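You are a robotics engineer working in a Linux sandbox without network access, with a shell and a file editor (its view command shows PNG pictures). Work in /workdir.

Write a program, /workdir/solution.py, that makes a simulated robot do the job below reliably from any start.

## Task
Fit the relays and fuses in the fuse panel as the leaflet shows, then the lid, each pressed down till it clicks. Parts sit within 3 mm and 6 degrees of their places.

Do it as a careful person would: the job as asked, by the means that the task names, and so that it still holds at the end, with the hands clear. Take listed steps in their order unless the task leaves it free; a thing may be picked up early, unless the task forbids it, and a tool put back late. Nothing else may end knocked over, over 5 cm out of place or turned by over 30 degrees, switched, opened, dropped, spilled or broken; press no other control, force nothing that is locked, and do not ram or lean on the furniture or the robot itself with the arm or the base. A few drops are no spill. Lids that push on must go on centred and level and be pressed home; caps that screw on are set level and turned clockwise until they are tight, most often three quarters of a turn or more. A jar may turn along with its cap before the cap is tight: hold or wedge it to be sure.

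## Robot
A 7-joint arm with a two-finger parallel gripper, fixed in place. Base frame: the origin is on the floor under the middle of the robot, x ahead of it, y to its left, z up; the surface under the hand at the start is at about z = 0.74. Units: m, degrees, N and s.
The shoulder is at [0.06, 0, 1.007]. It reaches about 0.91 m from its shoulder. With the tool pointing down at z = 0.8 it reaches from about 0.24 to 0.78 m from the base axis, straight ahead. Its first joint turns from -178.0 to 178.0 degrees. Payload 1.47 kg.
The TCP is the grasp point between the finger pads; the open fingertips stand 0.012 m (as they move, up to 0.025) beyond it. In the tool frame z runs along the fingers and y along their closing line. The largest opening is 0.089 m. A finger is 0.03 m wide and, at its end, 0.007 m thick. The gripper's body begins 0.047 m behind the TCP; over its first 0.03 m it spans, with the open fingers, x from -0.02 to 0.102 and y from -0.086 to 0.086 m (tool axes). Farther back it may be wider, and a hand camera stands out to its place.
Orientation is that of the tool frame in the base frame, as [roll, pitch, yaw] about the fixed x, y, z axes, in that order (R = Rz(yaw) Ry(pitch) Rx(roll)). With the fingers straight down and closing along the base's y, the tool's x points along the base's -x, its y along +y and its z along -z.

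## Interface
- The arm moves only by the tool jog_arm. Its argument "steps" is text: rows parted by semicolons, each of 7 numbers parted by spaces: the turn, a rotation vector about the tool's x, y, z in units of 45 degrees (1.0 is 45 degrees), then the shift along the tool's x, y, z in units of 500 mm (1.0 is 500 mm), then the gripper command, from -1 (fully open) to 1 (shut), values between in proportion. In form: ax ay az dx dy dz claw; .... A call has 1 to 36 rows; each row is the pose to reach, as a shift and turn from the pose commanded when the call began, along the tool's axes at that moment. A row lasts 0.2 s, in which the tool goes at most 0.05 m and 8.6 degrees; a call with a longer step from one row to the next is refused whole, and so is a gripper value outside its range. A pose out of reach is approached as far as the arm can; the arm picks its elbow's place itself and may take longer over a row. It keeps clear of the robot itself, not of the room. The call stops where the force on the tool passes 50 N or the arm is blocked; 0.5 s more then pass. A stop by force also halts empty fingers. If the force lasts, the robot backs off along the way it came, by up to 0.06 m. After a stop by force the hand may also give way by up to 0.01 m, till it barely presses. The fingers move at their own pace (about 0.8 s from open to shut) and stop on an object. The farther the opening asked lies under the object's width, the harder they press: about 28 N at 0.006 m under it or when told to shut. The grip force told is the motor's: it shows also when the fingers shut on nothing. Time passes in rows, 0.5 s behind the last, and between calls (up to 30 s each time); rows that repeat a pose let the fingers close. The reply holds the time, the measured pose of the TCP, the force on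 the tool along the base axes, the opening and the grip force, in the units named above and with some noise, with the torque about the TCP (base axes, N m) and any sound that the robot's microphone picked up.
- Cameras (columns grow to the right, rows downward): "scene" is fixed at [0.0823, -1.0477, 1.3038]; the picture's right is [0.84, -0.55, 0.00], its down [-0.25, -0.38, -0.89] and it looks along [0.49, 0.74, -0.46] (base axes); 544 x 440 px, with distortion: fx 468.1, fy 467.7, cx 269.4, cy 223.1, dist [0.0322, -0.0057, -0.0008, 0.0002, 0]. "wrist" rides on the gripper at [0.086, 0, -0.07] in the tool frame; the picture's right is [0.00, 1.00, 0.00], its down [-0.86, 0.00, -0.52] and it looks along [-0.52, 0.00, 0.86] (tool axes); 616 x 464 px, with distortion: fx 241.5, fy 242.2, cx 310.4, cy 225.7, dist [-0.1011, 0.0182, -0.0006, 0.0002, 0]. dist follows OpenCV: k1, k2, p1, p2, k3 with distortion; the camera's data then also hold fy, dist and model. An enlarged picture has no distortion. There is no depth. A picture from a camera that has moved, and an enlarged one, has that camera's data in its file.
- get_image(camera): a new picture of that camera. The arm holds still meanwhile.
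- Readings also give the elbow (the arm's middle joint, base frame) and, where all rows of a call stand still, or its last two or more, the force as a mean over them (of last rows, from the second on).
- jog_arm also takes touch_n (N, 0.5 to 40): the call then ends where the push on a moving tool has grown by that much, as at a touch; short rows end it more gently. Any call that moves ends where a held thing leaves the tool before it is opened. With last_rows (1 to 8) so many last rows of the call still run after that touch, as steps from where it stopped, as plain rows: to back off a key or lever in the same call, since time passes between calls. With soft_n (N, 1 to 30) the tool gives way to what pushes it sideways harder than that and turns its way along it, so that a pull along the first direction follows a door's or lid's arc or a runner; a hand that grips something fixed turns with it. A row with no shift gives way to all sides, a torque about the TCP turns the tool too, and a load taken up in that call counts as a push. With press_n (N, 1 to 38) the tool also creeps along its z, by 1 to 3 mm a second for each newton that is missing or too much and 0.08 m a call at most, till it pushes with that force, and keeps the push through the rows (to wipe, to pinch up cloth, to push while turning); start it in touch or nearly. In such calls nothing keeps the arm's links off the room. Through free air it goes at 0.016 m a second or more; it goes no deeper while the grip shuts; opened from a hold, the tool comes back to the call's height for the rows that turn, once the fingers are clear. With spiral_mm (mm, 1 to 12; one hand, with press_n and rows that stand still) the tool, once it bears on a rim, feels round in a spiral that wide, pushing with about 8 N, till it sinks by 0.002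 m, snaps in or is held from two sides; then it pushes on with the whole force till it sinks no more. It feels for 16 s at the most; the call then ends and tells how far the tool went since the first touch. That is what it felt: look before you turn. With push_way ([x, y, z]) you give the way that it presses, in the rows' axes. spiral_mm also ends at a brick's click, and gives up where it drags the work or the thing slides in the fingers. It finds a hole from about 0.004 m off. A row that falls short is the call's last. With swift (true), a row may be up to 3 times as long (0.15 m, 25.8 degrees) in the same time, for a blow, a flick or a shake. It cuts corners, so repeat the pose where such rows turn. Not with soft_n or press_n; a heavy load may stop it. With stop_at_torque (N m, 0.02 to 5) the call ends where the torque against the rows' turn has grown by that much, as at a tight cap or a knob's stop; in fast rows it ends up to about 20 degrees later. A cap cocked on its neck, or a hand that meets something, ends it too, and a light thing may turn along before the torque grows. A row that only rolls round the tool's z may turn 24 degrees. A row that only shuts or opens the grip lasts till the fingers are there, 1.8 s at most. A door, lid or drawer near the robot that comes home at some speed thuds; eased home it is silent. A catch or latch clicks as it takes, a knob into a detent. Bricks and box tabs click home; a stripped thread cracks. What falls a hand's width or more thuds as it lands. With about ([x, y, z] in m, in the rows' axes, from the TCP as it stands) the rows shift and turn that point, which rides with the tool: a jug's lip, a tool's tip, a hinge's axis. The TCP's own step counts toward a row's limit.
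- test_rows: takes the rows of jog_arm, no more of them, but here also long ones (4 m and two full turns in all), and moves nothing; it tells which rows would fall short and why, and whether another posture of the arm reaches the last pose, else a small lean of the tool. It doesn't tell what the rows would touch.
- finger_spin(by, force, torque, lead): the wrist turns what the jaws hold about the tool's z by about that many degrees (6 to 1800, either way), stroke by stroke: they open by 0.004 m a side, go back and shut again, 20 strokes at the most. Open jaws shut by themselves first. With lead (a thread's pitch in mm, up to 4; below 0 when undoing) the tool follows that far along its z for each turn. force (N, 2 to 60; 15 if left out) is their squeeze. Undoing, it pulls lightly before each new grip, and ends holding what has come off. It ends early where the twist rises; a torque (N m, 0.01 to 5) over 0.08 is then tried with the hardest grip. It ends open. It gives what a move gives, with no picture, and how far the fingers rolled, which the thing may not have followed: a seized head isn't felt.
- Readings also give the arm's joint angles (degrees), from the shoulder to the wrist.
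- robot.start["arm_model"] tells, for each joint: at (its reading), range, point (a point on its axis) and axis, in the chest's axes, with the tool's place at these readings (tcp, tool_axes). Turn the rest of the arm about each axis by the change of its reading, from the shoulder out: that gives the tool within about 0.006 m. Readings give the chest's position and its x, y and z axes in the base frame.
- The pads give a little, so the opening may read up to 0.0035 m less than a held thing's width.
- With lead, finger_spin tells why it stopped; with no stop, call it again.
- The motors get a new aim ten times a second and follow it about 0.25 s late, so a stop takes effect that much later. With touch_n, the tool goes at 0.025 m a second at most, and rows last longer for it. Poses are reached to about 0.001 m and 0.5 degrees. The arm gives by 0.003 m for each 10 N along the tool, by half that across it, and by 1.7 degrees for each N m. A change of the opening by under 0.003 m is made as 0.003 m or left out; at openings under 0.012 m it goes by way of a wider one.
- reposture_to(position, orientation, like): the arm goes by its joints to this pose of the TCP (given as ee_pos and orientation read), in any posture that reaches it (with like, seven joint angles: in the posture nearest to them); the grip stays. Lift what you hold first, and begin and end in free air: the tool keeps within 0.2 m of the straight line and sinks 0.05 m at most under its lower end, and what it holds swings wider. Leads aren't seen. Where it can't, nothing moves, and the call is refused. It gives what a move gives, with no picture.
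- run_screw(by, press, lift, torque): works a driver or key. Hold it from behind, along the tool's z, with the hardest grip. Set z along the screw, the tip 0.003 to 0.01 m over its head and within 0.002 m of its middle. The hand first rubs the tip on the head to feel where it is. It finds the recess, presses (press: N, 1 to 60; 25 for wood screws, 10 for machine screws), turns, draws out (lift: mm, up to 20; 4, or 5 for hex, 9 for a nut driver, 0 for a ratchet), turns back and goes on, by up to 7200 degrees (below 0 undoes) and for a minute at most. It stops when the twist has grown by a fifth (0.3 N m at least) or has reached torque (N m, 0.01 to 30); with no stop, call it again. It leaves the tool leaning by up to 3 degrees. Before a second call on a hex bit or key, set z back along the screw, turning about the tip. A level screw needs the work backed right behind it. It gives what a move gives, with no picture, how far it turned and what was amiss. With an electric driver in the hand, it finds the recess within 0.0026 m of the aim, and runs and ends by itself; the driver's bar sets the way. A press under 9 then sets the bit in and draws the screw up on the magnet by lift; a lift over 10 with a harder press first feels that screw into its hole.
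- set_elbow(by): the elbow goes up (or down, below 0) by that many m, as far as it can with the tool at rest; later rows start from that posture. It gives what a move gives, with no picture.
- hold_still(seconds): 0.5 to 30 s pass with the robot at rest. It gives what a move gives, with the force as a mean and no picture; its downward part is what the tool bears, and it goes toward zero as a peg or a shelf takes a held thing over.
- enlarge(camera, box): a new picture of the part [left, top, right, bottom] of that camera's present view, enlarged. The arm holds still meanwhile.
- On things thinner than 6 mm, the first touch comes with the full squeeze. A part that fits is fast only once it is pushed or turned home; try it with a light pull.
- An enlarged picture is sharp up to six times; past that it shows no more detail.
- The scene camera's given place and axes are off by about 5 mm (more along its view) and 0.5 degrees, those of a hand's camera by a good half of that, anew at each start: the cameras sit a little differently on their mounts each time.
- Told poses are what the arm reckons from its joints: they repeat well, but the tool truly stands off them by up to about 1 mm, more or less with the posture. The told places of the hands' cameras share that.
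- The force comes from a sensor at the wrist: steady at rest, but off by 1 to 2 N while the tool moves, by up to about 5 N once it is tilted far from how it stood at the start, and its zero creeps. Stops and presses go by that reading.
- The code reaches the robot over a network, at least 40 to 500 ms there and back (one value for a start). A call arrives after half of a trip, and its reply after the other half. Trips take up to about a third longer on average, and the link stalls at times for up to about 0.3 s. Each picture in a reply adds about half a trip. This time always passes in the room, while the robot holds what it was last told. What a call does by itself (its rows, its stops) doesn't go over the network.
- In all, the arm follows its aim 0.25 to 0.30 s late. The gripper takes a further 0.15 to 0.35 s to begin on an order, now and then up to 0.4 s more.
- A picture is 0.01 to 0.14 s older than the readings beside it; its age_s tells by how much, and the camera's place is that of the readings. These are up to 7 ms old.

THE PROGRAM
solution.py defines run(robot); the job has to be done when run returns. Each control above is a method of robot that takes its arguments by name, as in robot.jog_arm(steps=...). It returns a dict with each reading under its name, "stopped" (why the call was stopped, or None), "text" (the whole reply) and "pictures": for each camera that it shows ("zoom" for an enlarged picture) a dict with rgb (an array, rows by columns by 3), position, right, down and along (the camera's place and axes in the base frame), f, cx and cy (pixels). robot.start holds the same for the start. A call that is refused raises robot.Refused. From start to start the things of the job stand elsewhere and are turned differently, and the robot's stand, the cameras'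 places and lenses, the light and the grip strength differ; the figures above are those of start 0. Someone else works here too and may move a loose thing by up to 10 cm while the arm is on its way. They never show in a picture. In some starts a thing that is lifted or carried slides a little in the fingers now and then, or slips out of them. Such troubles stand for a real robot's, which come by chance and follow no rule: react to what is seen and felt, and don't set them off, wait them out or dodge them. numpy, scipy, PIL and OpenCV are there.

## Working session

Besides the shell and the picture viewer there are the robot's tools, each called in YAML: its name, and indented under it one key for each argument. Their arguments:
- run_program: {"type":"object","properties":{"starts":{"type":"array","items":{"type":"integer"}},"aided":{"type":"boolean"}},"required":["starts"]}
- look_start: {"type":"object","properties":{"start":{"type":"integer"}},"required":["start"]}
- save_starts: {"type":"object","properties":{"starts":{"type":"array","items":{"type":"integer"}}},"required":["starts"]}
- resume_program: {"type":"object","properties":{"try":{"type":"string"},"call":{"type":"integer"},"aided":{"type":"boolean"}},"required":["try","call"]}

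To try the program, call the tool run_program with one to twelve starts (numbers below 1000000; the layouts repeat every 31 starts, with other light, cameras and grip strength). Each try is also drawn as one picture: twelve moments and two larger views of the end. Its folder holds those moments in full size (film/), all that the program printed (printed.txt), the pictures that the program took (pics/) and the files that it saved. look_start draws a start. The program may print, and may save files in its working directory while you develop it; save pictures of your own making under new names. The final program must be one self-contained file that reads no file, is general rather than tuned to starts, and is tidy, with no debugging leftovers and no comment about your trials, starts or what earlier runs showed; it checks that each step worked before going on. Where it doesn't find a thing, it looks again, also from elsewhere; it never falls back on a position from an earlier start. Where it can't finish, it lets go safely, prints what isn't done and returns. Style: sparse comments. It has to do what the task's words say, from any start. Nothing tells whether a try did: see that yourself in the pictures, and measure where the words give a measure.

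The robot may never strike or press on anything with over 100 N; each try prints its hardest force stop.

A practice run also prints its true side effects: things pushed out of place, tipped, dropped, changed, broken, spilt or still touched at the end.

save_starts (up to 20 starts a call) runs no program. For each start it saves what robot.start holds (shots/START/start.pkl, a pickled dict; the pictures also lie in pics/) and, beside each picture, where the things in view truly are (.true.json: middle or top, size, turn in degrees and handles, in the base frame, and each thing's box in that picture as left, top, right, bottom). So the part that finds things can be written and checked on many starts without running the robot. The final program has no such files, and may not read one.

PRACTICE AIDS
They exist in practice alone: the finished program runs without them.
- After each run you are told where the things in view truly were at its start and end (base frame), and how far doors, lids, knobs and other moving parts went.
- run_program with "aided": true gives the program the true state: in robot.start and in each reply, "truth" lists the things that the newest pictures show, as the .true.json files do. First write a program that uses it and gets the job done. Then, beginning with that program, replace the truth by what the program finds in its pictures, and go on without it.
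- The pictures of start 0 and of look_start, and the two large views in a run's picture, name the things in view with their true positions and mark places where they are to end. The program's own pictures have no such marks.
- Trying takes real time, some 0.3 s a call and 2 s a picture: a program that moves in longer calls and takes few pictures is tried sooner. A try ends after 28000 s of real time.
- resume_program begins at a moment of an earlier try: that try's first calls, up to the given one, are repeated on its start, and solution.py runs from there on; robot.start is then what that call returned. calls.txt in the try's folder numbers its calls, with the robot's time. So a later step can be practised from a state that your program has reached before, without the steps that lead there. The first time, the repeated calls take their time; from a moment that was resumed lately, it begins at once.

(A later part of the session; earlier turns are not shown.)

View /workdir/v/a.png

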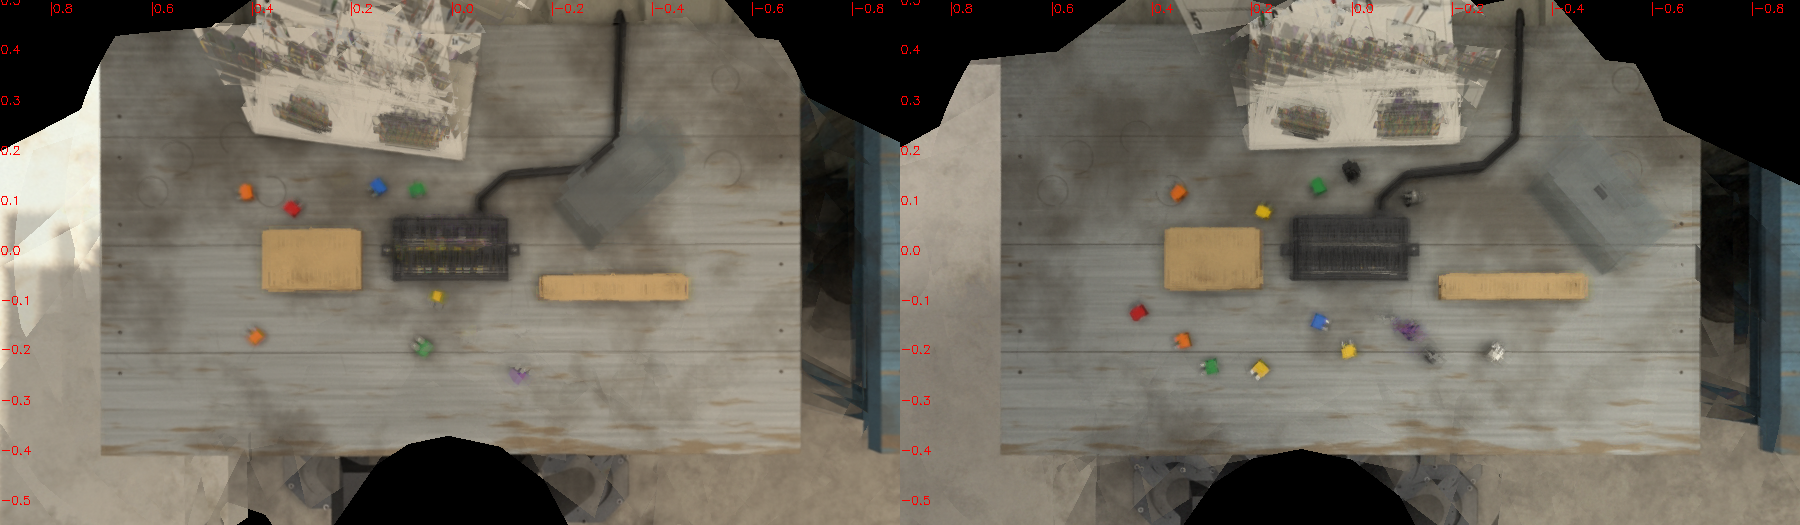

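```bash
cd /workdir && wc -l src/*.py && cat src/a_base.py src/b_vision.py
```

```text
  152 src/a_base.py
  323 src/b_vision.py
  137 src/c_things.py
   94 src/d_room.py
  236 src/e_arm.py
  139 src/f_finding.py
  130 src/g_parts.py
  224 src/h_eyes.py
  214 src/i_plans.py
  260 src/j_hands.py
   95 src/z_job.py
 2004 total
"""Fit the relays, the fuses and the lid of the fuse panel."""
import heapq
import itertools

import cv2
import numpy as np
from scipy.optimize import least_squares
from scipy.spatial.transform import Rotation

MM = 0.001
EX, EY, EZ = np.eye(3)


# ---------------------------------------------------------------- geometry

def skew(v):
    return np.array([[0.0, -v[2], v[1]], [v[2], 0.0, -v[0]], [-v[1], v[0], 0.0]])


def rotation(vector):
    angle = np.sqrt(vector[0] ** 2 + vector[1] ** 2 + vector[2] ** 2)
    if angle < 1e-12:
        return np.eye(3)
    k = skew(np.asarray(vector) / angle)
    return np.eye(3) + np.sin(angle) * k + (1 - np.cos(angle)) * k @ k


def rotvec(matrix):
    return Rotation.from_matrix(matrix).as_rotvec()


def pose(position=(0, 0, 0), matrix=None):
    out = np.eye(4)
    out[:3, 3] = position
    if matrix is not None:
        out[:3, :3] = matrix
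    return out


def shift(x=0.0, y=0.0, z=0.0):
    return pose((x, y, z))


def turn(axis, degrees):
    return pose(matrix=rotation(np.asarray(axis) * np.radians(degrees)))


def inverse(t):
    return pose(-t[:3, :3].T @ t[:3, 3], t[:3, :3].T)


def apply(t, points):
    return np.asarray(points) @ t[:3, :3].T + t[:3, 3]


def unit(v):
    return np.asarray(v) / max(np.linalg.norm(v), 1e-12)


def heading(v):
    return np.degrees(np.arctan2(v[1], v[0]))


def wrap(degrees, period=360.0):
    return (degrees + period / 2) % period - period / 2


def gap(a, b):
    """Distance and angle in degrees between two poses."""
    cosine = (np.trace(a[:3, :3].T @ b[:3, :3]) - 1) / 2
    return np.linalg.norm(a[:3, 3] - b[:3, 3]), np.degrees(np.arccos(np.clip(cosine, -1, 1)))


def blend(a, b, share):
    step = rotvec(a[:3, :3].T @ b[:3, :3])
    return pose(a[:3, 3] + share * (b[:3, 3] - a[:3, 3]), a[:3, :3] @ rotation(share * step))


def tool_down(position, yaw, lean=0.0):
    """Fingers down, camera toward `yaw`; a positive lean lifts the camera's side."""
    return pose(position) @ turn(EZ, yaw) @ turn(EY, -lean) @ turn(EX, 180)


# -------------------------------------------------------------- kinematics

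class Kinematics:
    def __init__(self, start):
        model = start["arm_model"]
        chest = pose(start["chest position"], np.array(start["chest axes"]).T)
        self.at = np.radians(model["at"])
        self.low, self.high = np.radians(model["range"]).T
        self.points = apply(chest, model["point"])
        self.axes = np.array([unit(chest[:3, :3] @ a) for a in model["axis"]])
        tool = Rotation.from_matrix(np.array(model["tool_axes"]).T).as_matrix()
        self.tool = chest @ pose(model["tcp"], tool)
        self.shoulder = self.points[0]
        self.cross = np.array([skew(a) for a in self.axes])
        self.cross2 = self.cross @ self.cross

    def forward(self, q):
        """Tool pose, and each joint's point and axis."""
        d = (q - self.at)[:, None, None]
        turns = np.eye(3) + np.sin(d) * self.cross + (1 - np.cos(d)) * self.cross2
        r, t = np.eye(3), np.zeros(3)
        points, axes = np.empty((7, 3)), np.empty((7, 3))
        for i in range(7):
            points[i], axes[i] = r @ self.points[i] + t, r @ self.axes[i]
            r = r @ turns[i]
            t = points[i] - r @ self.points[i]
        return pose(t, r) @ self.tool, points, axes

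    def solve(self, target, seed, rounds=40):
        """Joint angles near the seed that reach the target, or None."""
        q = np.array(seed, float)
        margin = np.radians(4)
        low, high = self.low + margin, self.high - margin
        low[3] = np.radians(27)
        for _ in range(rounds):
            tool, points, axes = self.forward(q)
            miss = np.r_[target[:3, 3] - tool[:3, 3], 0.3 * rotvec(target[:3, :3] @ tool[:3, :3].T)]
            if miss @ miss < 1e-7:
                return q
            jac = np.vstack([np.cross(axes, tool[:3, 3] - points).T, 0.3 * axes.T])
            free = np.array([1, 1, 0.3, 1, 1, 1, 1.0])
            for _ in range(2):
                step = free * (jac.T @ np.linalg.solve((jac * free) @ jac.T + 1e-4 * np.eye(6), miss))
                stuck = ((q <= low) & (step < 0)) | ((q >= high) & (step > 0))
                if not stuck.any():
                    break
                free[stuck] = 0
            q = np.clip(q + step * min(1, 0.5 / max(np.abs(step).max(), 1e-9)), low, high)
        return None

    def postures(self, target):
        """Elbow-up postures that reach the target, the roomiest first."""
        wrist = apply(target, (0, 0, -0.247)) - self.shoulder
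        reach = np.linalg.norm(wrist)
        if reach > 0.73:
            return []
        bearing = heading(wrist)
        last = wrap(bearing - heading(target[:3, 0] + 0.01 * target[:3, 2]))
        arm = np.interp(reach, [0.3, 0.5, 0.7], [-15, 15, 55]), np.interp(reach, [0.3, 0.5, 0.7], [130, 95, 40])
        found = []
        for roll in [last] + [last - 360 * np.sign(last)] * bool(abs(last) > 110):
            seed = np.radians([bearing, arm[0], 0, arm[1], 0, 70, np.clip(roll, -160, 160)])
            q = self.solve(target, seed)
            if q is not None and abs(q[2]) < np.radians(60):
                found.append(q)
        return sorted(found, key=lambda q: -self.room(q))

    def room(self, q):
        return np.degrees(np.minimum(q - self.low, self.high - q).min())


# ------------------------------------------------------------------ camera

CAMERA = pose((0.086, 0, -0.0706), np.array([[0, 1, 0], [-0.8563, 0, -0.5165], [-0.5165, 0, 0.8563]]).T)


class View:
    """One picture of the wrist camera; `mount` corrects the told camera pose."""

    def __init__(self, picture, mount):
        self.rgb = np.asarray(picture["rgb"], np.float32)
        axes = np.array([picture["right"], picture["down"], picture["along"]]).T
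        self.told = pose(picture["position"], Rotation.from_matrix(axes).as_matrix())
        self.mount = mount
        self.focal = np.array([picture["f"], picture.get("fy", picture["f"])])
        self.centre = np.array([picture["cx"], picture["cy"]])
        self.dist = np.array(picture.get("dist", np.zeros(5)), float)
        self.size = np.array(self.rgb.shape[1::-1])
        self.screens = []
        self.cache = {}

    @property
    def camera(self):
        return self.told @ self.mount

    def pixels(self, points):
        """Pixels of points that are given in the camera's frame."""
        xy = points[..., :2] / np.maximum(points[..., 2:], 1e-3)
        if self.dist.any():
            k1, k2, p1, p2, k3 = self.dist
            x, y = xy[..., 0], xy[..., 1]
            r2 = np.minimum(x * x + y * y, 4.0)
            k = 1 + r2 * (k1 + r2 * (k2 + r2 * k3))
            xy = np.stack([x * k + 2 * p1 * x * y + p2 * (r2 + 2 * x * x),
                           y * k + 2 * p2 * x * y + p1 * (r2 + 2 * y * y)], -1)
        return xy * self.focal + self.centre

    def project(self, points):
        return self.pixels(apply(inverse(self.camera), points))

    def inside(self, pixels, border=0):
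        return np.all((pixels >= border) & (pixels <= self.size - 1 - border), -1)

    def on_plane(self, pixels, height):
        """Where the rays through these pixels meet a level plane."""
        matrix = np.array([[self.focal[0], 0, self.centre[0]], [0, self.focal[1], self.centre[1]], [0, 0, 1]])
        xy = cv2.undistortPoints(np.array(pixels, float).reshape(-1, 1, 2), matrix, self.dist)[:, 0]
        camera = self.camera
        rays = np.c_[xy, np.ones(len(xy))] @ camera[:3, :3].T
        return camera[:3, 3] + rays * (height - camera[2, 3]) / np.minimum(rays[:, 2:], -1e-3)

    def colours(self, pixels, image=None):
        image = self.rgb if image is None else image
        grid = pixels.astype(np.float32).reshape(len(pixels), -1, 2)
        out = cv2.remap(image, grid, None, cv2.INTER_LINEAR, borderMode=cv2.BORDER_REPLICATE)
        return out.reshape(pixels.shape[:-1] + image.shape[2:])

    def slopes(self, blur):
        """The blurred picture, and its gradients along the columns and the rows."""
        blur = max(round(2 * blur) / 2, 0.5)
        if blur not in self.cache:
            soft = cv2.GaussianBlur(self.rgb, (0, 0), blur)
            gain = np.hypot(blur, 1.0) / 8
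            self.cache[blur] = soft, *(cv2.Sobel(soft, cv2.CV_32F, *order, scale=gain) for order in ((1, 0), (0, 1)))
        return self.cache[blur]

    def hidden(self, points):
        """Which of these points lie behind the hand or another known thing."""
        out = np.zeros(len(points), bool)
        for place, solid in self.screens:
            back = inverse(place)
            out |= solid.blocks(apply(back, self.camera[:3, 3]), apply(back, points))
        return out


# ------------------------------------------------------------------ shapes

BRIGHT, DARK, EITHER = np.ones(3), -np.ones(3), np.zeros(3)


def spaced(half, step):
    count = max(int(round(2 * half / step)), 1)
    return (np.arange(count) + 0.5) * 2 * half / count - half


def rounded_edges(eye, points, tangents, a, b, radius):
    """Where edges between the faces a and b show: points, tangents, outward ways, and which are creases."""
    sight = eye - points
    sight /= np.linalg.norm(sight, axis=1, keepdims=True)
    normals = np.cross(tangents, sight)
    normals /= np.linalg.norm(normals, axis=1, keepdims=True) + 1e-12
    na, nb = (normals * a).sum(1), (normals * b).sum(1)
    normals *= np.sign(na + nb + 1e-12)[:, None]
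    crease = np.minimum((sight * a).sum(1), (sight * b).sum(1)) > 0.2
    keep = crease | (na * nb >= 0)
    points = points + radius * np.where(crease[:, None], (a + b) / 2 ** 0.5, normals)
    return points[keep], tangents[keep], normals[keep], crease[keep]


class Block:
    """A box with rounded edges, given by its ranges in mm."""

    def __init__(self, x, y, z, tint=EITHER, radius=0.0, trim=0.0, step=1.5, weight=1.0, floor=True):
        low, high = np.array([x, y, z], float).T * MM
        self.middle, self.half = (low + high) / 2, (high - low) / 2
        self.tint, self.radius, self.weight = tint, radius * MM, weight
        core = self.half - self.radius
        rows = []
        for i, j, k in ((0, 1, 2), (1, 2, 0), (2, 0, 1)):
            if core[i] - trim * MM < 0.6 * MM:
                continue
            for along, sj, sk in itertools.product(spaced(core[i] - trim * MM, step * MM), (-1, 1), (-1, 1)):
                t, a, b = np.eye(3)[i], sj * np.eye(3)[j], sk * np.eye(3)[k]
                if floor or a[2] + b[2] >= 0:
                    rows.append([self.middle + along * t + core[j] * a + core[k] * b, t, a, b])
        self.rim = np.array(rows).reshape(-1, 4, 3).transpose(1, 0, 2)

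    def outline(self, eye):
        return rounded_edges(eye, *self.rim, self.radius)

    def blocks(self, eye, points):
        rays = points - eye
        rays[np.abs(rays) < 1e-9] = 1e-9
        half = np.maximum(self.half - 0.3 * self.radius, 1e-5)
        t1, t2 = (self.middle - half - eye) / rays, (self.middle + half - eye) / rays
        near, far = np.minimum(t1, t2).max(1), np.maximum(t1, t2).min(1)
        return (near < far) & (near < 1 - 1e-3) & (far > 0)


class Can(Block):
    """An upright cylinder with a rounded top."""

    def __init__(self, radius, z, rounding):
        super().__init__((-radius, radius), (-radius, radius), z, radius=rounding)
        self.girth = radius * MM

    def outline(self, eye):
        bearing = np.arctan2(eye[1], eye[0])
        spread = np.arccos(min(self.girth / (np.hypot(eye[0], eye[1]) + 1e-9), 1))
        heights = self.middle[2] + spaced(self.half[2] - self.radius, 1.5 * MM)
        sides = np.repeat([bearing - spread, bearing + spread], len(heights))
        out = np.c_[np.cos(sides), np.sin(sides), 0 * sides]
        wall = (self.girth * out + np.outer(np.tile(heights, 2), EZ), np.tile(EZ, (len(out), 1)), out,
                np.zeros(len(out), bool))
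        ring = np.arange(48) * np.pi / 24
        radial = np.c_[np.cos(ring), np.sin(ring), 0 * ring]
        rim = (self.girth - self.radius) * radial + (self.middle[2] + self.half[2] - self.radius) * EZ
        top = rounded_edges(eye, rim, np.cross(EZ, radial), radial, np.tile(EZ, (48, 1)), self.radius)
        return [np.concatenate(pair) for pair in zip(wall, top)]

    def blocks(self, eye, points):
        rays = points - eye
        rays[np.abs(rays) < 1e-9] = 1e-9
        a, b = (rays[:, :2] ** 2).sum(1), rays[:, :2] @ eye[:2]
        root = np.sqrt(np.maximum(b * b - a * (eye[:2] @ eye[:2] - (self.girth - 0.3 * self.radius) ** 2), 0))
        z1, z2 = [(self.middle[2] + s * (self.half[2] - 0.3 * self.radius) - eye[2]) / rays[:, 2] for s in (-1, 1)]
        near = np.maximum((-b - root) / a, np.minimum(z1, z2))
        far = np.minimum((-b + root) / a, np.maximum(z1, z2))
        return (near < far) & (near < 1 - 1e-3) & (far > 0)


class Patch:
    """A level rectangle that is brighter or darker than what surrounds it."""

    def __init__(self, x, y, z, tint, step=2.0, weight=1.0):
        low, high = np.array([x, y, (z, z)], float).T * MM
        middle, half = (low + high) / 2, (high - low) / 2
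        self.tint, self.radius, self.weight = tint, 0.0, weight
        rows = []
        for i, sign in itertools.product((0, 1), (-1, 1)):
            t, out = np.eye(3)[i], sign * np.eye(3)[1 - i]
            for along in spaced(half[i] - 0.6 * MM, min(step * MM, half[i] / 3 + 0.4 * MM)):
                rows.append([middle + along * t + half[1 - i] * out, t, out])
        self.rim = np.array(rows).transpose(1, 0, 2)

    def outline(self, eye):
        return *self.rim, np.zeros(self.rim.shape[1], bool)

    def blocks(self, eye, points):
        return np.zeros(len(points), bool)


def agreement(fall, colour, tints):
    """How well colour steps go with the expected tint, from 0 to 1."""
    ratio = fall / (colour + 15)
    signed = (ratio * tints[:, None]).sum(2) / (np.linalg.norm(tints, axis=1)[:, None] + 1e-9)
    return np.where(tints.any(1)[:, None], np.clip(5 * signed / (np.linalg.norm(ratio, axis=2) + 1e-6), 0, 1), 1)


class Outline:
    """The visible edges of a shape at a pose, as samples in one view."""

    def __init__(self, view, shape, place):
        local = inverse(view.camera) @ place
        eye = inverse(local)[:3, 3]
        pieces = [solid.outline(eye) for solid in shape]
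        points, tangents, normals, crease = (np.concatenate(v) for v in zip(*pieces))
        owner = np.repeat(np.arange(len(shape)), [len(p[0]) for p in pieces])
        seen = apply(local, points)
        pixels = view.pixels(seen)
        along = view.pixels(apply(local, points + MM * tangents)) - pixels
        outward = view.pixels(apply(local, points + MM * normals)) - pixels
        length = np.linalg.norm(along, axis=1)
        scale = view.focal[0] * MM / np.maximum(seen[:, 2], 0.01)
        keep = (seen[:, 2] > 0.03) & view.inside(pixels, 3) & (length > 0.25 * scale)
        for i, solid in enumerate(shape):
            if not isinstance(solid, Patch):
                keep &= (owner == i) | ~solid.blocks(eye, points + 0.2 * MM * normals)
        keep[keep] = ~view.hidden(apply(place, points[keep]))
        across = np.c_[along[:, 1], -along[:, 0]] / (length[:, None] + 1e-9)
        across *= np.where((across * outward).sum(1) < 0, -1, 1)[:, None]
        self.points, self.pixels, self.across = points[keep], pixels[keep], across[keep]
        self.owner, self.scale, self.crease = owner[keep], scale[keep], crease[keep]
        self.tints = np.array([solid.tint for solid in shape])[self.owner] * ~self.crease[:, None]
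        self.blur = np.array([solid.radius / MM for solid in shape])[self.owner] * self.crease
        self.weights = np.array([solid.weight for solid in shape])[self.owner] * np.where(self.crease, 0.5, 1)
        self.weights *= np.minimum(length / scale, 1)[keep]

    def find_edges(self, view, reach):
        """Offset in pixels from each sample to the edge within `reach` mm, and that edge's strength."""
        reach = np.maximum((reach + 0.5 * self.blur) * self.scale, 1.5)[:, None]
        span = int(np.ceil(np.median(reach) * 1.3)) + 4
        steps = np.arange(-span, span + 1.0)
        side = np.c_[-self.across[:, 1], self.across[:, 0]] * np.clip(0.35 * self.scale, 0.5, 2.0)[:, None]
        line = self.pixels[:, None] + steps[:, None] * self.across[:, None]
        profile = sum(view.colours(line + k * side[:, None]) for k in (-2, -1, 0, 1, 2)) / 5
        fall = (profile[:, :-4] + 2 * profile[:, 1:-3] - 2 * profile[:, 3:-1] - profile[:, 4:]) / 6
        power, gate = np.linalg.norm(fall, axis=2), agreement(fall, profile[:, 2:-2], self.tints)
        left, mid, right = power[:, :-2], power[:, 1:-1], power[:, 2:]
        steps = steps[3:-3]
        strength = (mid * gate[:, 1:-1]) * ((mid >= left) & (mid >= right))
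        best = (strength / (strength + 12) * np.exp(-0.5 * (steps / reach) ** 2)).argmax(1)
        at = np.arange(len(best)), best
        bend = np.minimum(left[at] - 2 * mid[at] + right[at], -1e-6)
        return steps[best] + np.clip(0.5 * (left[at] - right[at]) / bend, -0.5, 0.5), strength[at]


def sweep(view, shape, place, ways, span, step=1.0, most=90):
    """Slides an outline up to `span` mm along two ways; gives its best score and pose."""
    line = Outline(view, shape, place)
    if len(line.points) < 12:
        return 0.0, place
    some = np.linspace(0, len(line.points) - 1, min(most, len(line.points))).astype(int)
    points, pixels, across = apply(place, line.points[some]), line.pixels[some], line.across[some]
    rates = np.stack([view.project(points + MM * np.asarray(way)) - pixels for way in ways], 1)
    ticks = np.arange(-span, span + step / 2, step)
    offsets = np.stack(np.meshgrid(ticks, ticks), -1).reshape(-1, 2)
    spots = pixels[:, None] + offsets @ rates
    colour, columns, rows = (view.colours(spots, image) for image in view.slopes(0.6 * step * np.median(line.scale)))
    ax, ay = across.T.astype(np.float32)[:, :, None, None]
    fall = -(columns * ax + rows * ay)
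    strength = np.linalg.norm(fall, axis=2) * agreement(fall, colour, line.tints[some].astype(np.float32))
    strength = np.maximum(strength - np.linalg.norm(columns * ay - rows * ax, axis=2), 0)
    scores = line.weights[some] @ (strength / (strength + 6) - 0.25) * len(line.points) / len(some)
    return scores.max(), shift(*(offsets[scores.argmax()] * MM) @ np.asarray(ways)) @ place


class Fit:
    """Fits parameters so that outlines lie on picture edges.

    `scene(x)` lists (view, shape, pose) for the parameters x, which start at zero;
    `spread` is how far each of them is believed to stray.
    """

    def __init__(self, scene, spread, reaches=(2.5, 1.5, 1.0, 0.6, 0.4), faint=3.0):
        spread = np.array(spread, float)
        self.x = np.zeros(len(spread))
        self.support, self.evidence, self.seen, self.error, self.shares = 0.0, 0.0, 0, spread, {}
        for reach in reaches:
            marks = []
            for view, shape, place in scene(self.x):
                line = Outline(view, shape, place)
                if len(line.points) < 3:
                    marks.append(None)
                    continue
                offset, strength = line.find_edges(view, reach)
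                marks.append((line, line.pixels + offset[:, None] * line.across, strength))
            if not any(marks):
                return

            def misses(x):
                return np.concatenate([
                    ((view.project(apply(place, m[0].points)) - m[1]) * m[0].across).sum(1) / m[0].scale
                    for (view, _, place), m in zip(scene(x), marks) if m])

            found = [m for m in marks if m]
            strength = np.concatenate([m[2] for m in found])
            weights = np.concatenate([m[0].weights for m in found])
            pixel = np.concatenate([1 / m[0].scale for m in found])
            blur = np.concatenate([m[0].blur for m in found])
            trust = strength ** 2 / (strength ** 2 + faint ** 2)
            miss = misses(self.x)
            jac = np.array([(misses(self.x + 1e-3 * s * e) - miss) / 1e-3
                            for s, e in zip(spread, np.eye(len(spread)))]).T
            noise = 0.25 + 0.5 * pixel + blur
            step = np.zeros(len(spread))
            for _ in range(4):
                soft = np.maximum(0.4 * reach, 0.5 * pixel) + blur
                w = weights * trust / (1 + ((miss + jac @ step) / soft) ** 2) / noise ** 2
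                normal = (jac.T * w) @ jac + np.eye(len(spread))
                step = -np.linalg.solve(normal, jac.T @ (w * miss) + self.x / spread)
            self.x = self.x + step * spread
        hits = trust * (np.abs(miss + jac @ step) < 0.25 + 0.6 * pixel + 0.7 * blur)
        owner = np.concatenate([m[0].owner for m in found])
        self.shares = {i: (hits[owner == i].sum(), (owner == i).sum()) for i in np.unique(owner)}
        self.support, self.seen = (weights * hits).sum() / weights.sum(), len(hits)
        self.evidence = (weights * (hits - 0.4)).sum()
        self.error = np.sqrt(np.diag(np.linalg.inv(normal))) * spread


def twist(x):
    return pose(x[:3], rotation(x[3:6]))


def slide(x):
    """A small move on a level surface: x, y, turn, z."""
    return pose((x[0], x[1], x[3]), rotation(x[2] * EZ))


def about(point, move):
    """The same move, turning about a point."""
    return pose(point) @ move @ pose(-np.asarray(point))
```

```bash
cd /workdir && cat e2.py ed.py build.py trace.py
```

```text
from ed import *
# screens as rows of boxes
sub('a_base.py','''        self.screens = []
''','''        self.screens = NO_BOXES
        self.heed = None
''')
sub('a_base.py','''    """One picture of the wrist camera; `mount` corrects the told camera pose."""
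''','''    """One picture of the wrist camera; `mount` corrects the told camera pose.

    `screens` are boxes that hide what lies behind them; `heed` may tell how much each pixel's edges count.
    """
''')
between('a_base.py','    def hidden(self',None,'''    def hidden(self, points):
        return behind(self.screens, self.camera[:3, 3], points)

    def screen(self, *rows):
        self.screens = np.concatenate([self.screens, *rows])

    def heeded(self, pixels):
        return 1.0 if self.heed is None else self.colours(pixels, self.heed)
''')
s=open('src/d_room.py').read(); i=s.index('def boxes('); j=s.index('CABLE = ')
moved=s[i:j]; open('src/d_room.py','w').write(s[:i].rstrip('\n')+'\n'+s[j:])
sub('a_base.py','''# -------------------------------------------------------------- kinematics''','''NO_BOXES = np.zeros((0, 15))


'''+moved+'''def grown(rows, margin):
    return np.c_[rows[:, :3], np.maximum(rows[:, 3:6] + margin, 1e-5), rows[:, 6:]]


def behind(rows, eye, points):
    """Which points these boxes hide from an eye."""
    if not len(points):
        return np.zeros(0, bool)
    rays = points - eye
    way = unit(rays.mean(0))
    spread = np.linalg.norm(np.cross(rays, way), axis=1).max()
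    rows = rows[np.linalg.norm(np.cross(rows[:, :3] - eye, way), axis=1) < spread + np.linalg.norm(rows[:, 3:6], axis=1)]
    axes, half = rows[:, 6:].reshape(-1, 3, 3), rows[:, 3:6, None]
    middle, rays = axes @ (rows[:, :3] - eye)[:, :, None], axes @ rays.T
    rays[np.abs(rays) < 1e-9] = 1e-9
    t1, t2 = (middle - half) / rays, (middle + half) / rays
    near, far = np.minimum(t1, t2).max(1), np.maximum(t1, t2).min(1)
    return ((near < far) & (near < 1 - 1e-3) & (far > 0)).any(0)


# -------------------------------------------------------------- kinematics''')
sub('b_vision.py','''        strength = (mid * gate[:, 1:-1]) * ((mid >= left) & (mid >= right))
''','''        strength = (mid * gate[:, 1:-1]) * ((mid >= left) & (mid >= right)) * view.heeded(line[:, 3:-3])
''')
sub('b_vision.py','''rows * ax, axis=2), 0)
''','''rows * ax, axis=2), 0) * view.heeded(spots)
''')
sub('c_things.py','RIMS = [Block(*ranges, (0, 4.5))','RIMS = [(*ranges, (0, 4.5))')
sub('d_room.py','''        return np.concatenate([np.zeros((0, 15))] + rows)

    def small''','''        return np.concatenate([NO_BOXES] + rows)

    def small''')
sub('d_room.py','np.concatenate([np.zeros((0, 15))] + rows)','np.concatenate([NO_BOXES] + rows)')
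sub('d_room.py','''        return np.r_[self.large_boxes(*without), self.small_boxes(*without)]
''','''        return np.r_[self.large_boxes(*without), self.small_boxes(*without)]

    def over(self, name, point, margin=0.0):
        """Whether a point lies over the panel, a rack or the lid."""
        (_, x), (_, y), _ = RANGES[name][0]
        return name in self.things and bool(
            np.all(np.abs(apply(inverse(self.things[name]), point)[:2]) < np.array([x, y]) * MM + margin))

    def holds(self, part):
        """Whether there is room for a part's body at its pose."""
        body = grown(boxes(part.place, part.ranges[:1]), -3 * MM)
        solid = [boxes(self.things["panel"], RANGES["panel"][:2]), self.large_boxes("panel"), self.small_boxes(part)]
        return lowest(body)[0] > TABLE - MM and separation(body, np.concatenate(solid))[0] > 0
''')
between('e_arm.py','        view.screens = [(tool, Block','        return view','''        view.screen(boxes(tool, hand_ranges(self.width - 1.6 * MM)[:6] + hand_ranges(self.width)[7:8]))
''')
between('f_finding.py','def screens_of','class Plan','')
between('f_finding.py','        for place, solid in screens:','        return cv2.dilate(out','''        for row in screens:
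            out[self.valid] |= behind(row[None], self.eye, points)
''')
sub('f_finding.py','def find(self, view, screens=()):','def find(self, view, screens):')
sub('g_parts.py','screens_of(room.large_boxes(), 2)','grown(room.large_boxes(), 2 * MM)')
sub('g_parts.py','screens_of(room.large_boxes(name))','room.large_boxes(name)')
sub('h_eyes.py','screens = screens_of(self.room.large_boxes(without))','screens = self.room.large_boxes(without)')
between('h_eyes.py','            hidden = sum(solid','            options.append','''            hidden = behind(screens, (tool @ CAMERA)[:3, 3], rim).sum()
''')
between('h_eyes.py','        view.screens += screens_of(self.room.large_boxes(without, "panel")','        return view','''        view.screen(grown(self.room.large_boxes(without, "panel"), -MM),
                    *(boxes(part.place, part.ranges) for part in self.room.seated))
        if "panel" in self.room.things:
            panel = self.room.things["panel"]
            view.screen(grown(boxes(panel, RANGES["panel"][:2]), -MM), boxes(panel, RIMS))
''')
sub('h_eyes.py','''        if name == "panel":
            view.screens += [(place, rim) for rim in RIMS]
''','')
sub('h_eyes.py','screens_of(self.room.large_boxes(name), 4)','grown(self.room.large_boxes(name), 4 * MM)')
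sub('h_eyes.py','screens = screens_of(self.room.large_boxes())','screens = self.room.large_boxes()')
sub('j_hands.py','view.screens += [(tool @ self.held, solid) for solid in thing.shape]','view.screen(boxes(tool @ self.held, thing.ranges))')
sub('./trace.py'," d['screens']=[(T,(np.c_[s.middle-s.half,s.middle+s.half]*1e3).tolist()) for T,s in view.screens]","")
sub('./dev.py',"v.screens=[(T,Block(*r,step=50)) for T,r in d['screens']];","v.screens=d['screens'] if isinstance(d['screens'],np.ndarray) else np.concatenate([boxes(T,[r]) for T,r in d['screens']]); v.heed=d.get('heed');")

# pressing
between('e_arm.py','    def spiral(','    def grip(','''    def bear(self, force, rows, **options):
        """Pushes straight down with a force."""
        self.follow([self.tool] * rows, press_n=force, push_way=(-self.tool[2, :3]).tolist(), **options)

    def press(self, forces):
        """Pushes harder and harder, giving way sideways, till a click; then takes the push off."""
        for force in forces:
            if self.clicked:
                break
            self.bear(min(force, 38), 10, soft_n=1)
            if force > 38 and not self.clicked:
                self.rise((38 - force) * 0.7 * MM, MM)
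            if self.stopped:
                break
        self.bear(2, 16, soft_n=1)

''')
sub('e_arm.py','''        self.slack = np.zeros(3)
''','')
sub('e_arm.py','''        if not self.move(goal, 0.005, touch_n=6):
            self.unreached''','''        if not self.move(goal, 0.005, touch_n=6):
            if self.load and not self.gripping:
                raise Failed(self.stopped)
            self.unreached''')
sub('j_hands.py','arm.spiral(width, 4 if fixture == "fuse rack" else 9)','arm.bear(4 if fixture == "fuse rack" else 9, 3, spiral_mm=width)')
sub('j_hands.py','''        Gives the place as it was seen, and the force that is read when the thing is free.
''','''        Gives the place as it was seen.
''')
sub('j_hands.py','''            arm.pause()
            arm.clicked, zero = False, arm.force
''','''            arm.clicked = False
''')
sub('j_hands.py','self.held), arm.force - zero)  # DEV\n                if before','self.held), arm.force)  # DEV\n                if before')
sub('j_hands.py','return seen, zero','return seen')
sub('j_hands.py','place, _ = self.enter(place, "fuse rack"','place = self.enter(place, "fuse rack"')
between('j_hands.py','        arm.pause()\n        zero','        return top','''        if arm.feel((0, 0, -16 * MM)):
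            arm.press((12, 18, 24, 28, 32, 35, 38, 45))
        top = arm.tool[2, 3] - fingertip(0) - place[2, 3]
        trace("pressed on", (top - height) * 1e3, arm.force)  # DEV
        arm.rise(8 * MM, 4 * MM)
        arm.move(arm.lifted(arm.tool), 0.015, rest=0)
''')
between('j_hands.py','            place, _ = self.enter(place, None','    def put_down','''            place = self.enter(place, None, 0, -11 * MM)
        else:
            place = self.enter(place, "panel", thing.blade, 4.5 * MM)
            arm.press((14, 19, 23, 26))
            trace("pushed", arm.clicked, show(inverse(place) @ arm.tool @ self.held), arm.force)  # DEV
        place = place @ shift(z=thing.seat)
        height = self.height_over(place)
        self.release()
        for _ in range(2):
            if not arm.clicked or height > 1.5 * MM:
                height = self.press_on(place, thing.height) - thing.height
        trace("seat", thing.name, arm.clicked, height * 1e3)  # DEV
        thing.place = place
        if not arm.clicked or height > 1.5 * MM:
            thing.place = place @ shift(z=height + 1.5 * MM)
            self.room.remove(thing)
            self.room.add(thing)
            raise Proud(f"the {thing.name} did not click")

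''')
sub('e_arm.py','''def straight(''','''class Proud(Failed):
    """A thing went in, but not home."""


def straight(''')
between('e_arm.py','    def pause(','    def reposture','')
sub('z_job.py','        arm.ease()\n','')
def sub(f,a,b):
    f='src/'+f if not f.startswith(('src','.')) else f
    s=open(f).read(); assert s.count(a)==1,(f,a,s.count(a)); open(f,'w').write(s.replace(a,b))
def between(f,a,b,new):
    f='src/'+f; s=open(f).read(); i=s.index(a); j=s.index(b,i) if b else len(s); open(f,'w').write(s[:i]+new+s[j:])
import glob,sys
src=''.join(open(f).read() for f in sorted(glob.glob('src/[a-z]_*.py')))
if sys.argv[1]=='final': out=''.join(l for l in src.splitlines(True) if not l.rstrip().endswith('# DEV'))
else: out=open('trace.py').read()+src+('' if sys.argv[1]=='dev' else '\n'+open(sys.argv[1]).read())
open('solution.py','w').write(out); compile(out,'solution.py','exec')
import os; os.environ["OPENBLAS_NUM_THREADS"]="1"
import pickle,time as _time
import numpy as np
np.set_printoptions(precision=2,suppress=True,linewidth=220)
_LOG=None; _N=[0,0]; KEEP=True
def trace(*a):
    global _LOG
    if _LOG is None: _LOG=open('log.txt','w')
    print(f'[{_N[0]}]',*[f'{x:.3g}' if isinstance(x,float) else x for x in a],file=_LOG,flush=True)
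def trace_reply(a,r):
    extra=[x[:110] for x in a.text.split('\n') if x.split(':')[0] not in ('time','ee_pos','orientation','ft_force','moment','width','grip_force','joint angles','elbow','chest position','chest axes',"joints allow a turn about the tool's z of",'mean force')]
    extra=[x[:60] for x in extra if 'stops so far' not in x]
    extra=[x.replace('the force on the tool changed by as much as ','TOUCH') for x in extra if x]
    if _N[0]: trace('   ',np.round(a.tool[:3,3]*1e3,1),'F',a.force.round(1),'w',a.width,*extra)
def counted(robot):
    class R:
        def __getattr__(s,n):
            f=getattr(robot,n)
            if n in('start','Refused'): return f
            def g(**k):
                _N[0]+=1; r=f(**k); s.last=r
                if r.get('truth'): _T[0]=r['truth']
                return r
            return g
    return R()
def show(D): return np.r_[D[:3,3]*1e3,np.degrees(rotvec(D[:3,:3]))]
def keep(name,view,*items,**data):
    if not KEEP: return
    name=f'k{_N[0]:04d}_{name}'
    d=dict(view.__dict__); d['rgb']=view.rgb.astype(np.uint8); d['cache']={}; d['screens']=[(T,(np.c_[s.middle-s.half,s.middle+s.half]*1e3).tolist()) for T,s in view.screens]
    d['rgb']=cv2.imencode('.png',d['rgb'])[1]
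    pickle.dump((d,items,data),open(name+'.pkl','wb'))
_T=[None]
def truth_now(): return _T[0]
def truly(place,thing):
    T=_T[0]
    if not T: return ''
    T=T['things'] if isinstance(T,dict) else T
    mid=apply(place,(0,0,(thing.height-getattr(thing,'blade',0))/2))
    t=min(T,key=lambda t:np.linalg.norm(np.array(t.get('centre',(9,9,9)))-mid))
    return f"TRUE {t['name'][:6]} {np.round((np.array(t['centre'])-mid)*1e3,1)} tilt {t.get('tilt',0)} vs {np.degrees(np.arccos(np.clip(place[2,2],-1,1))):.0f}"
```

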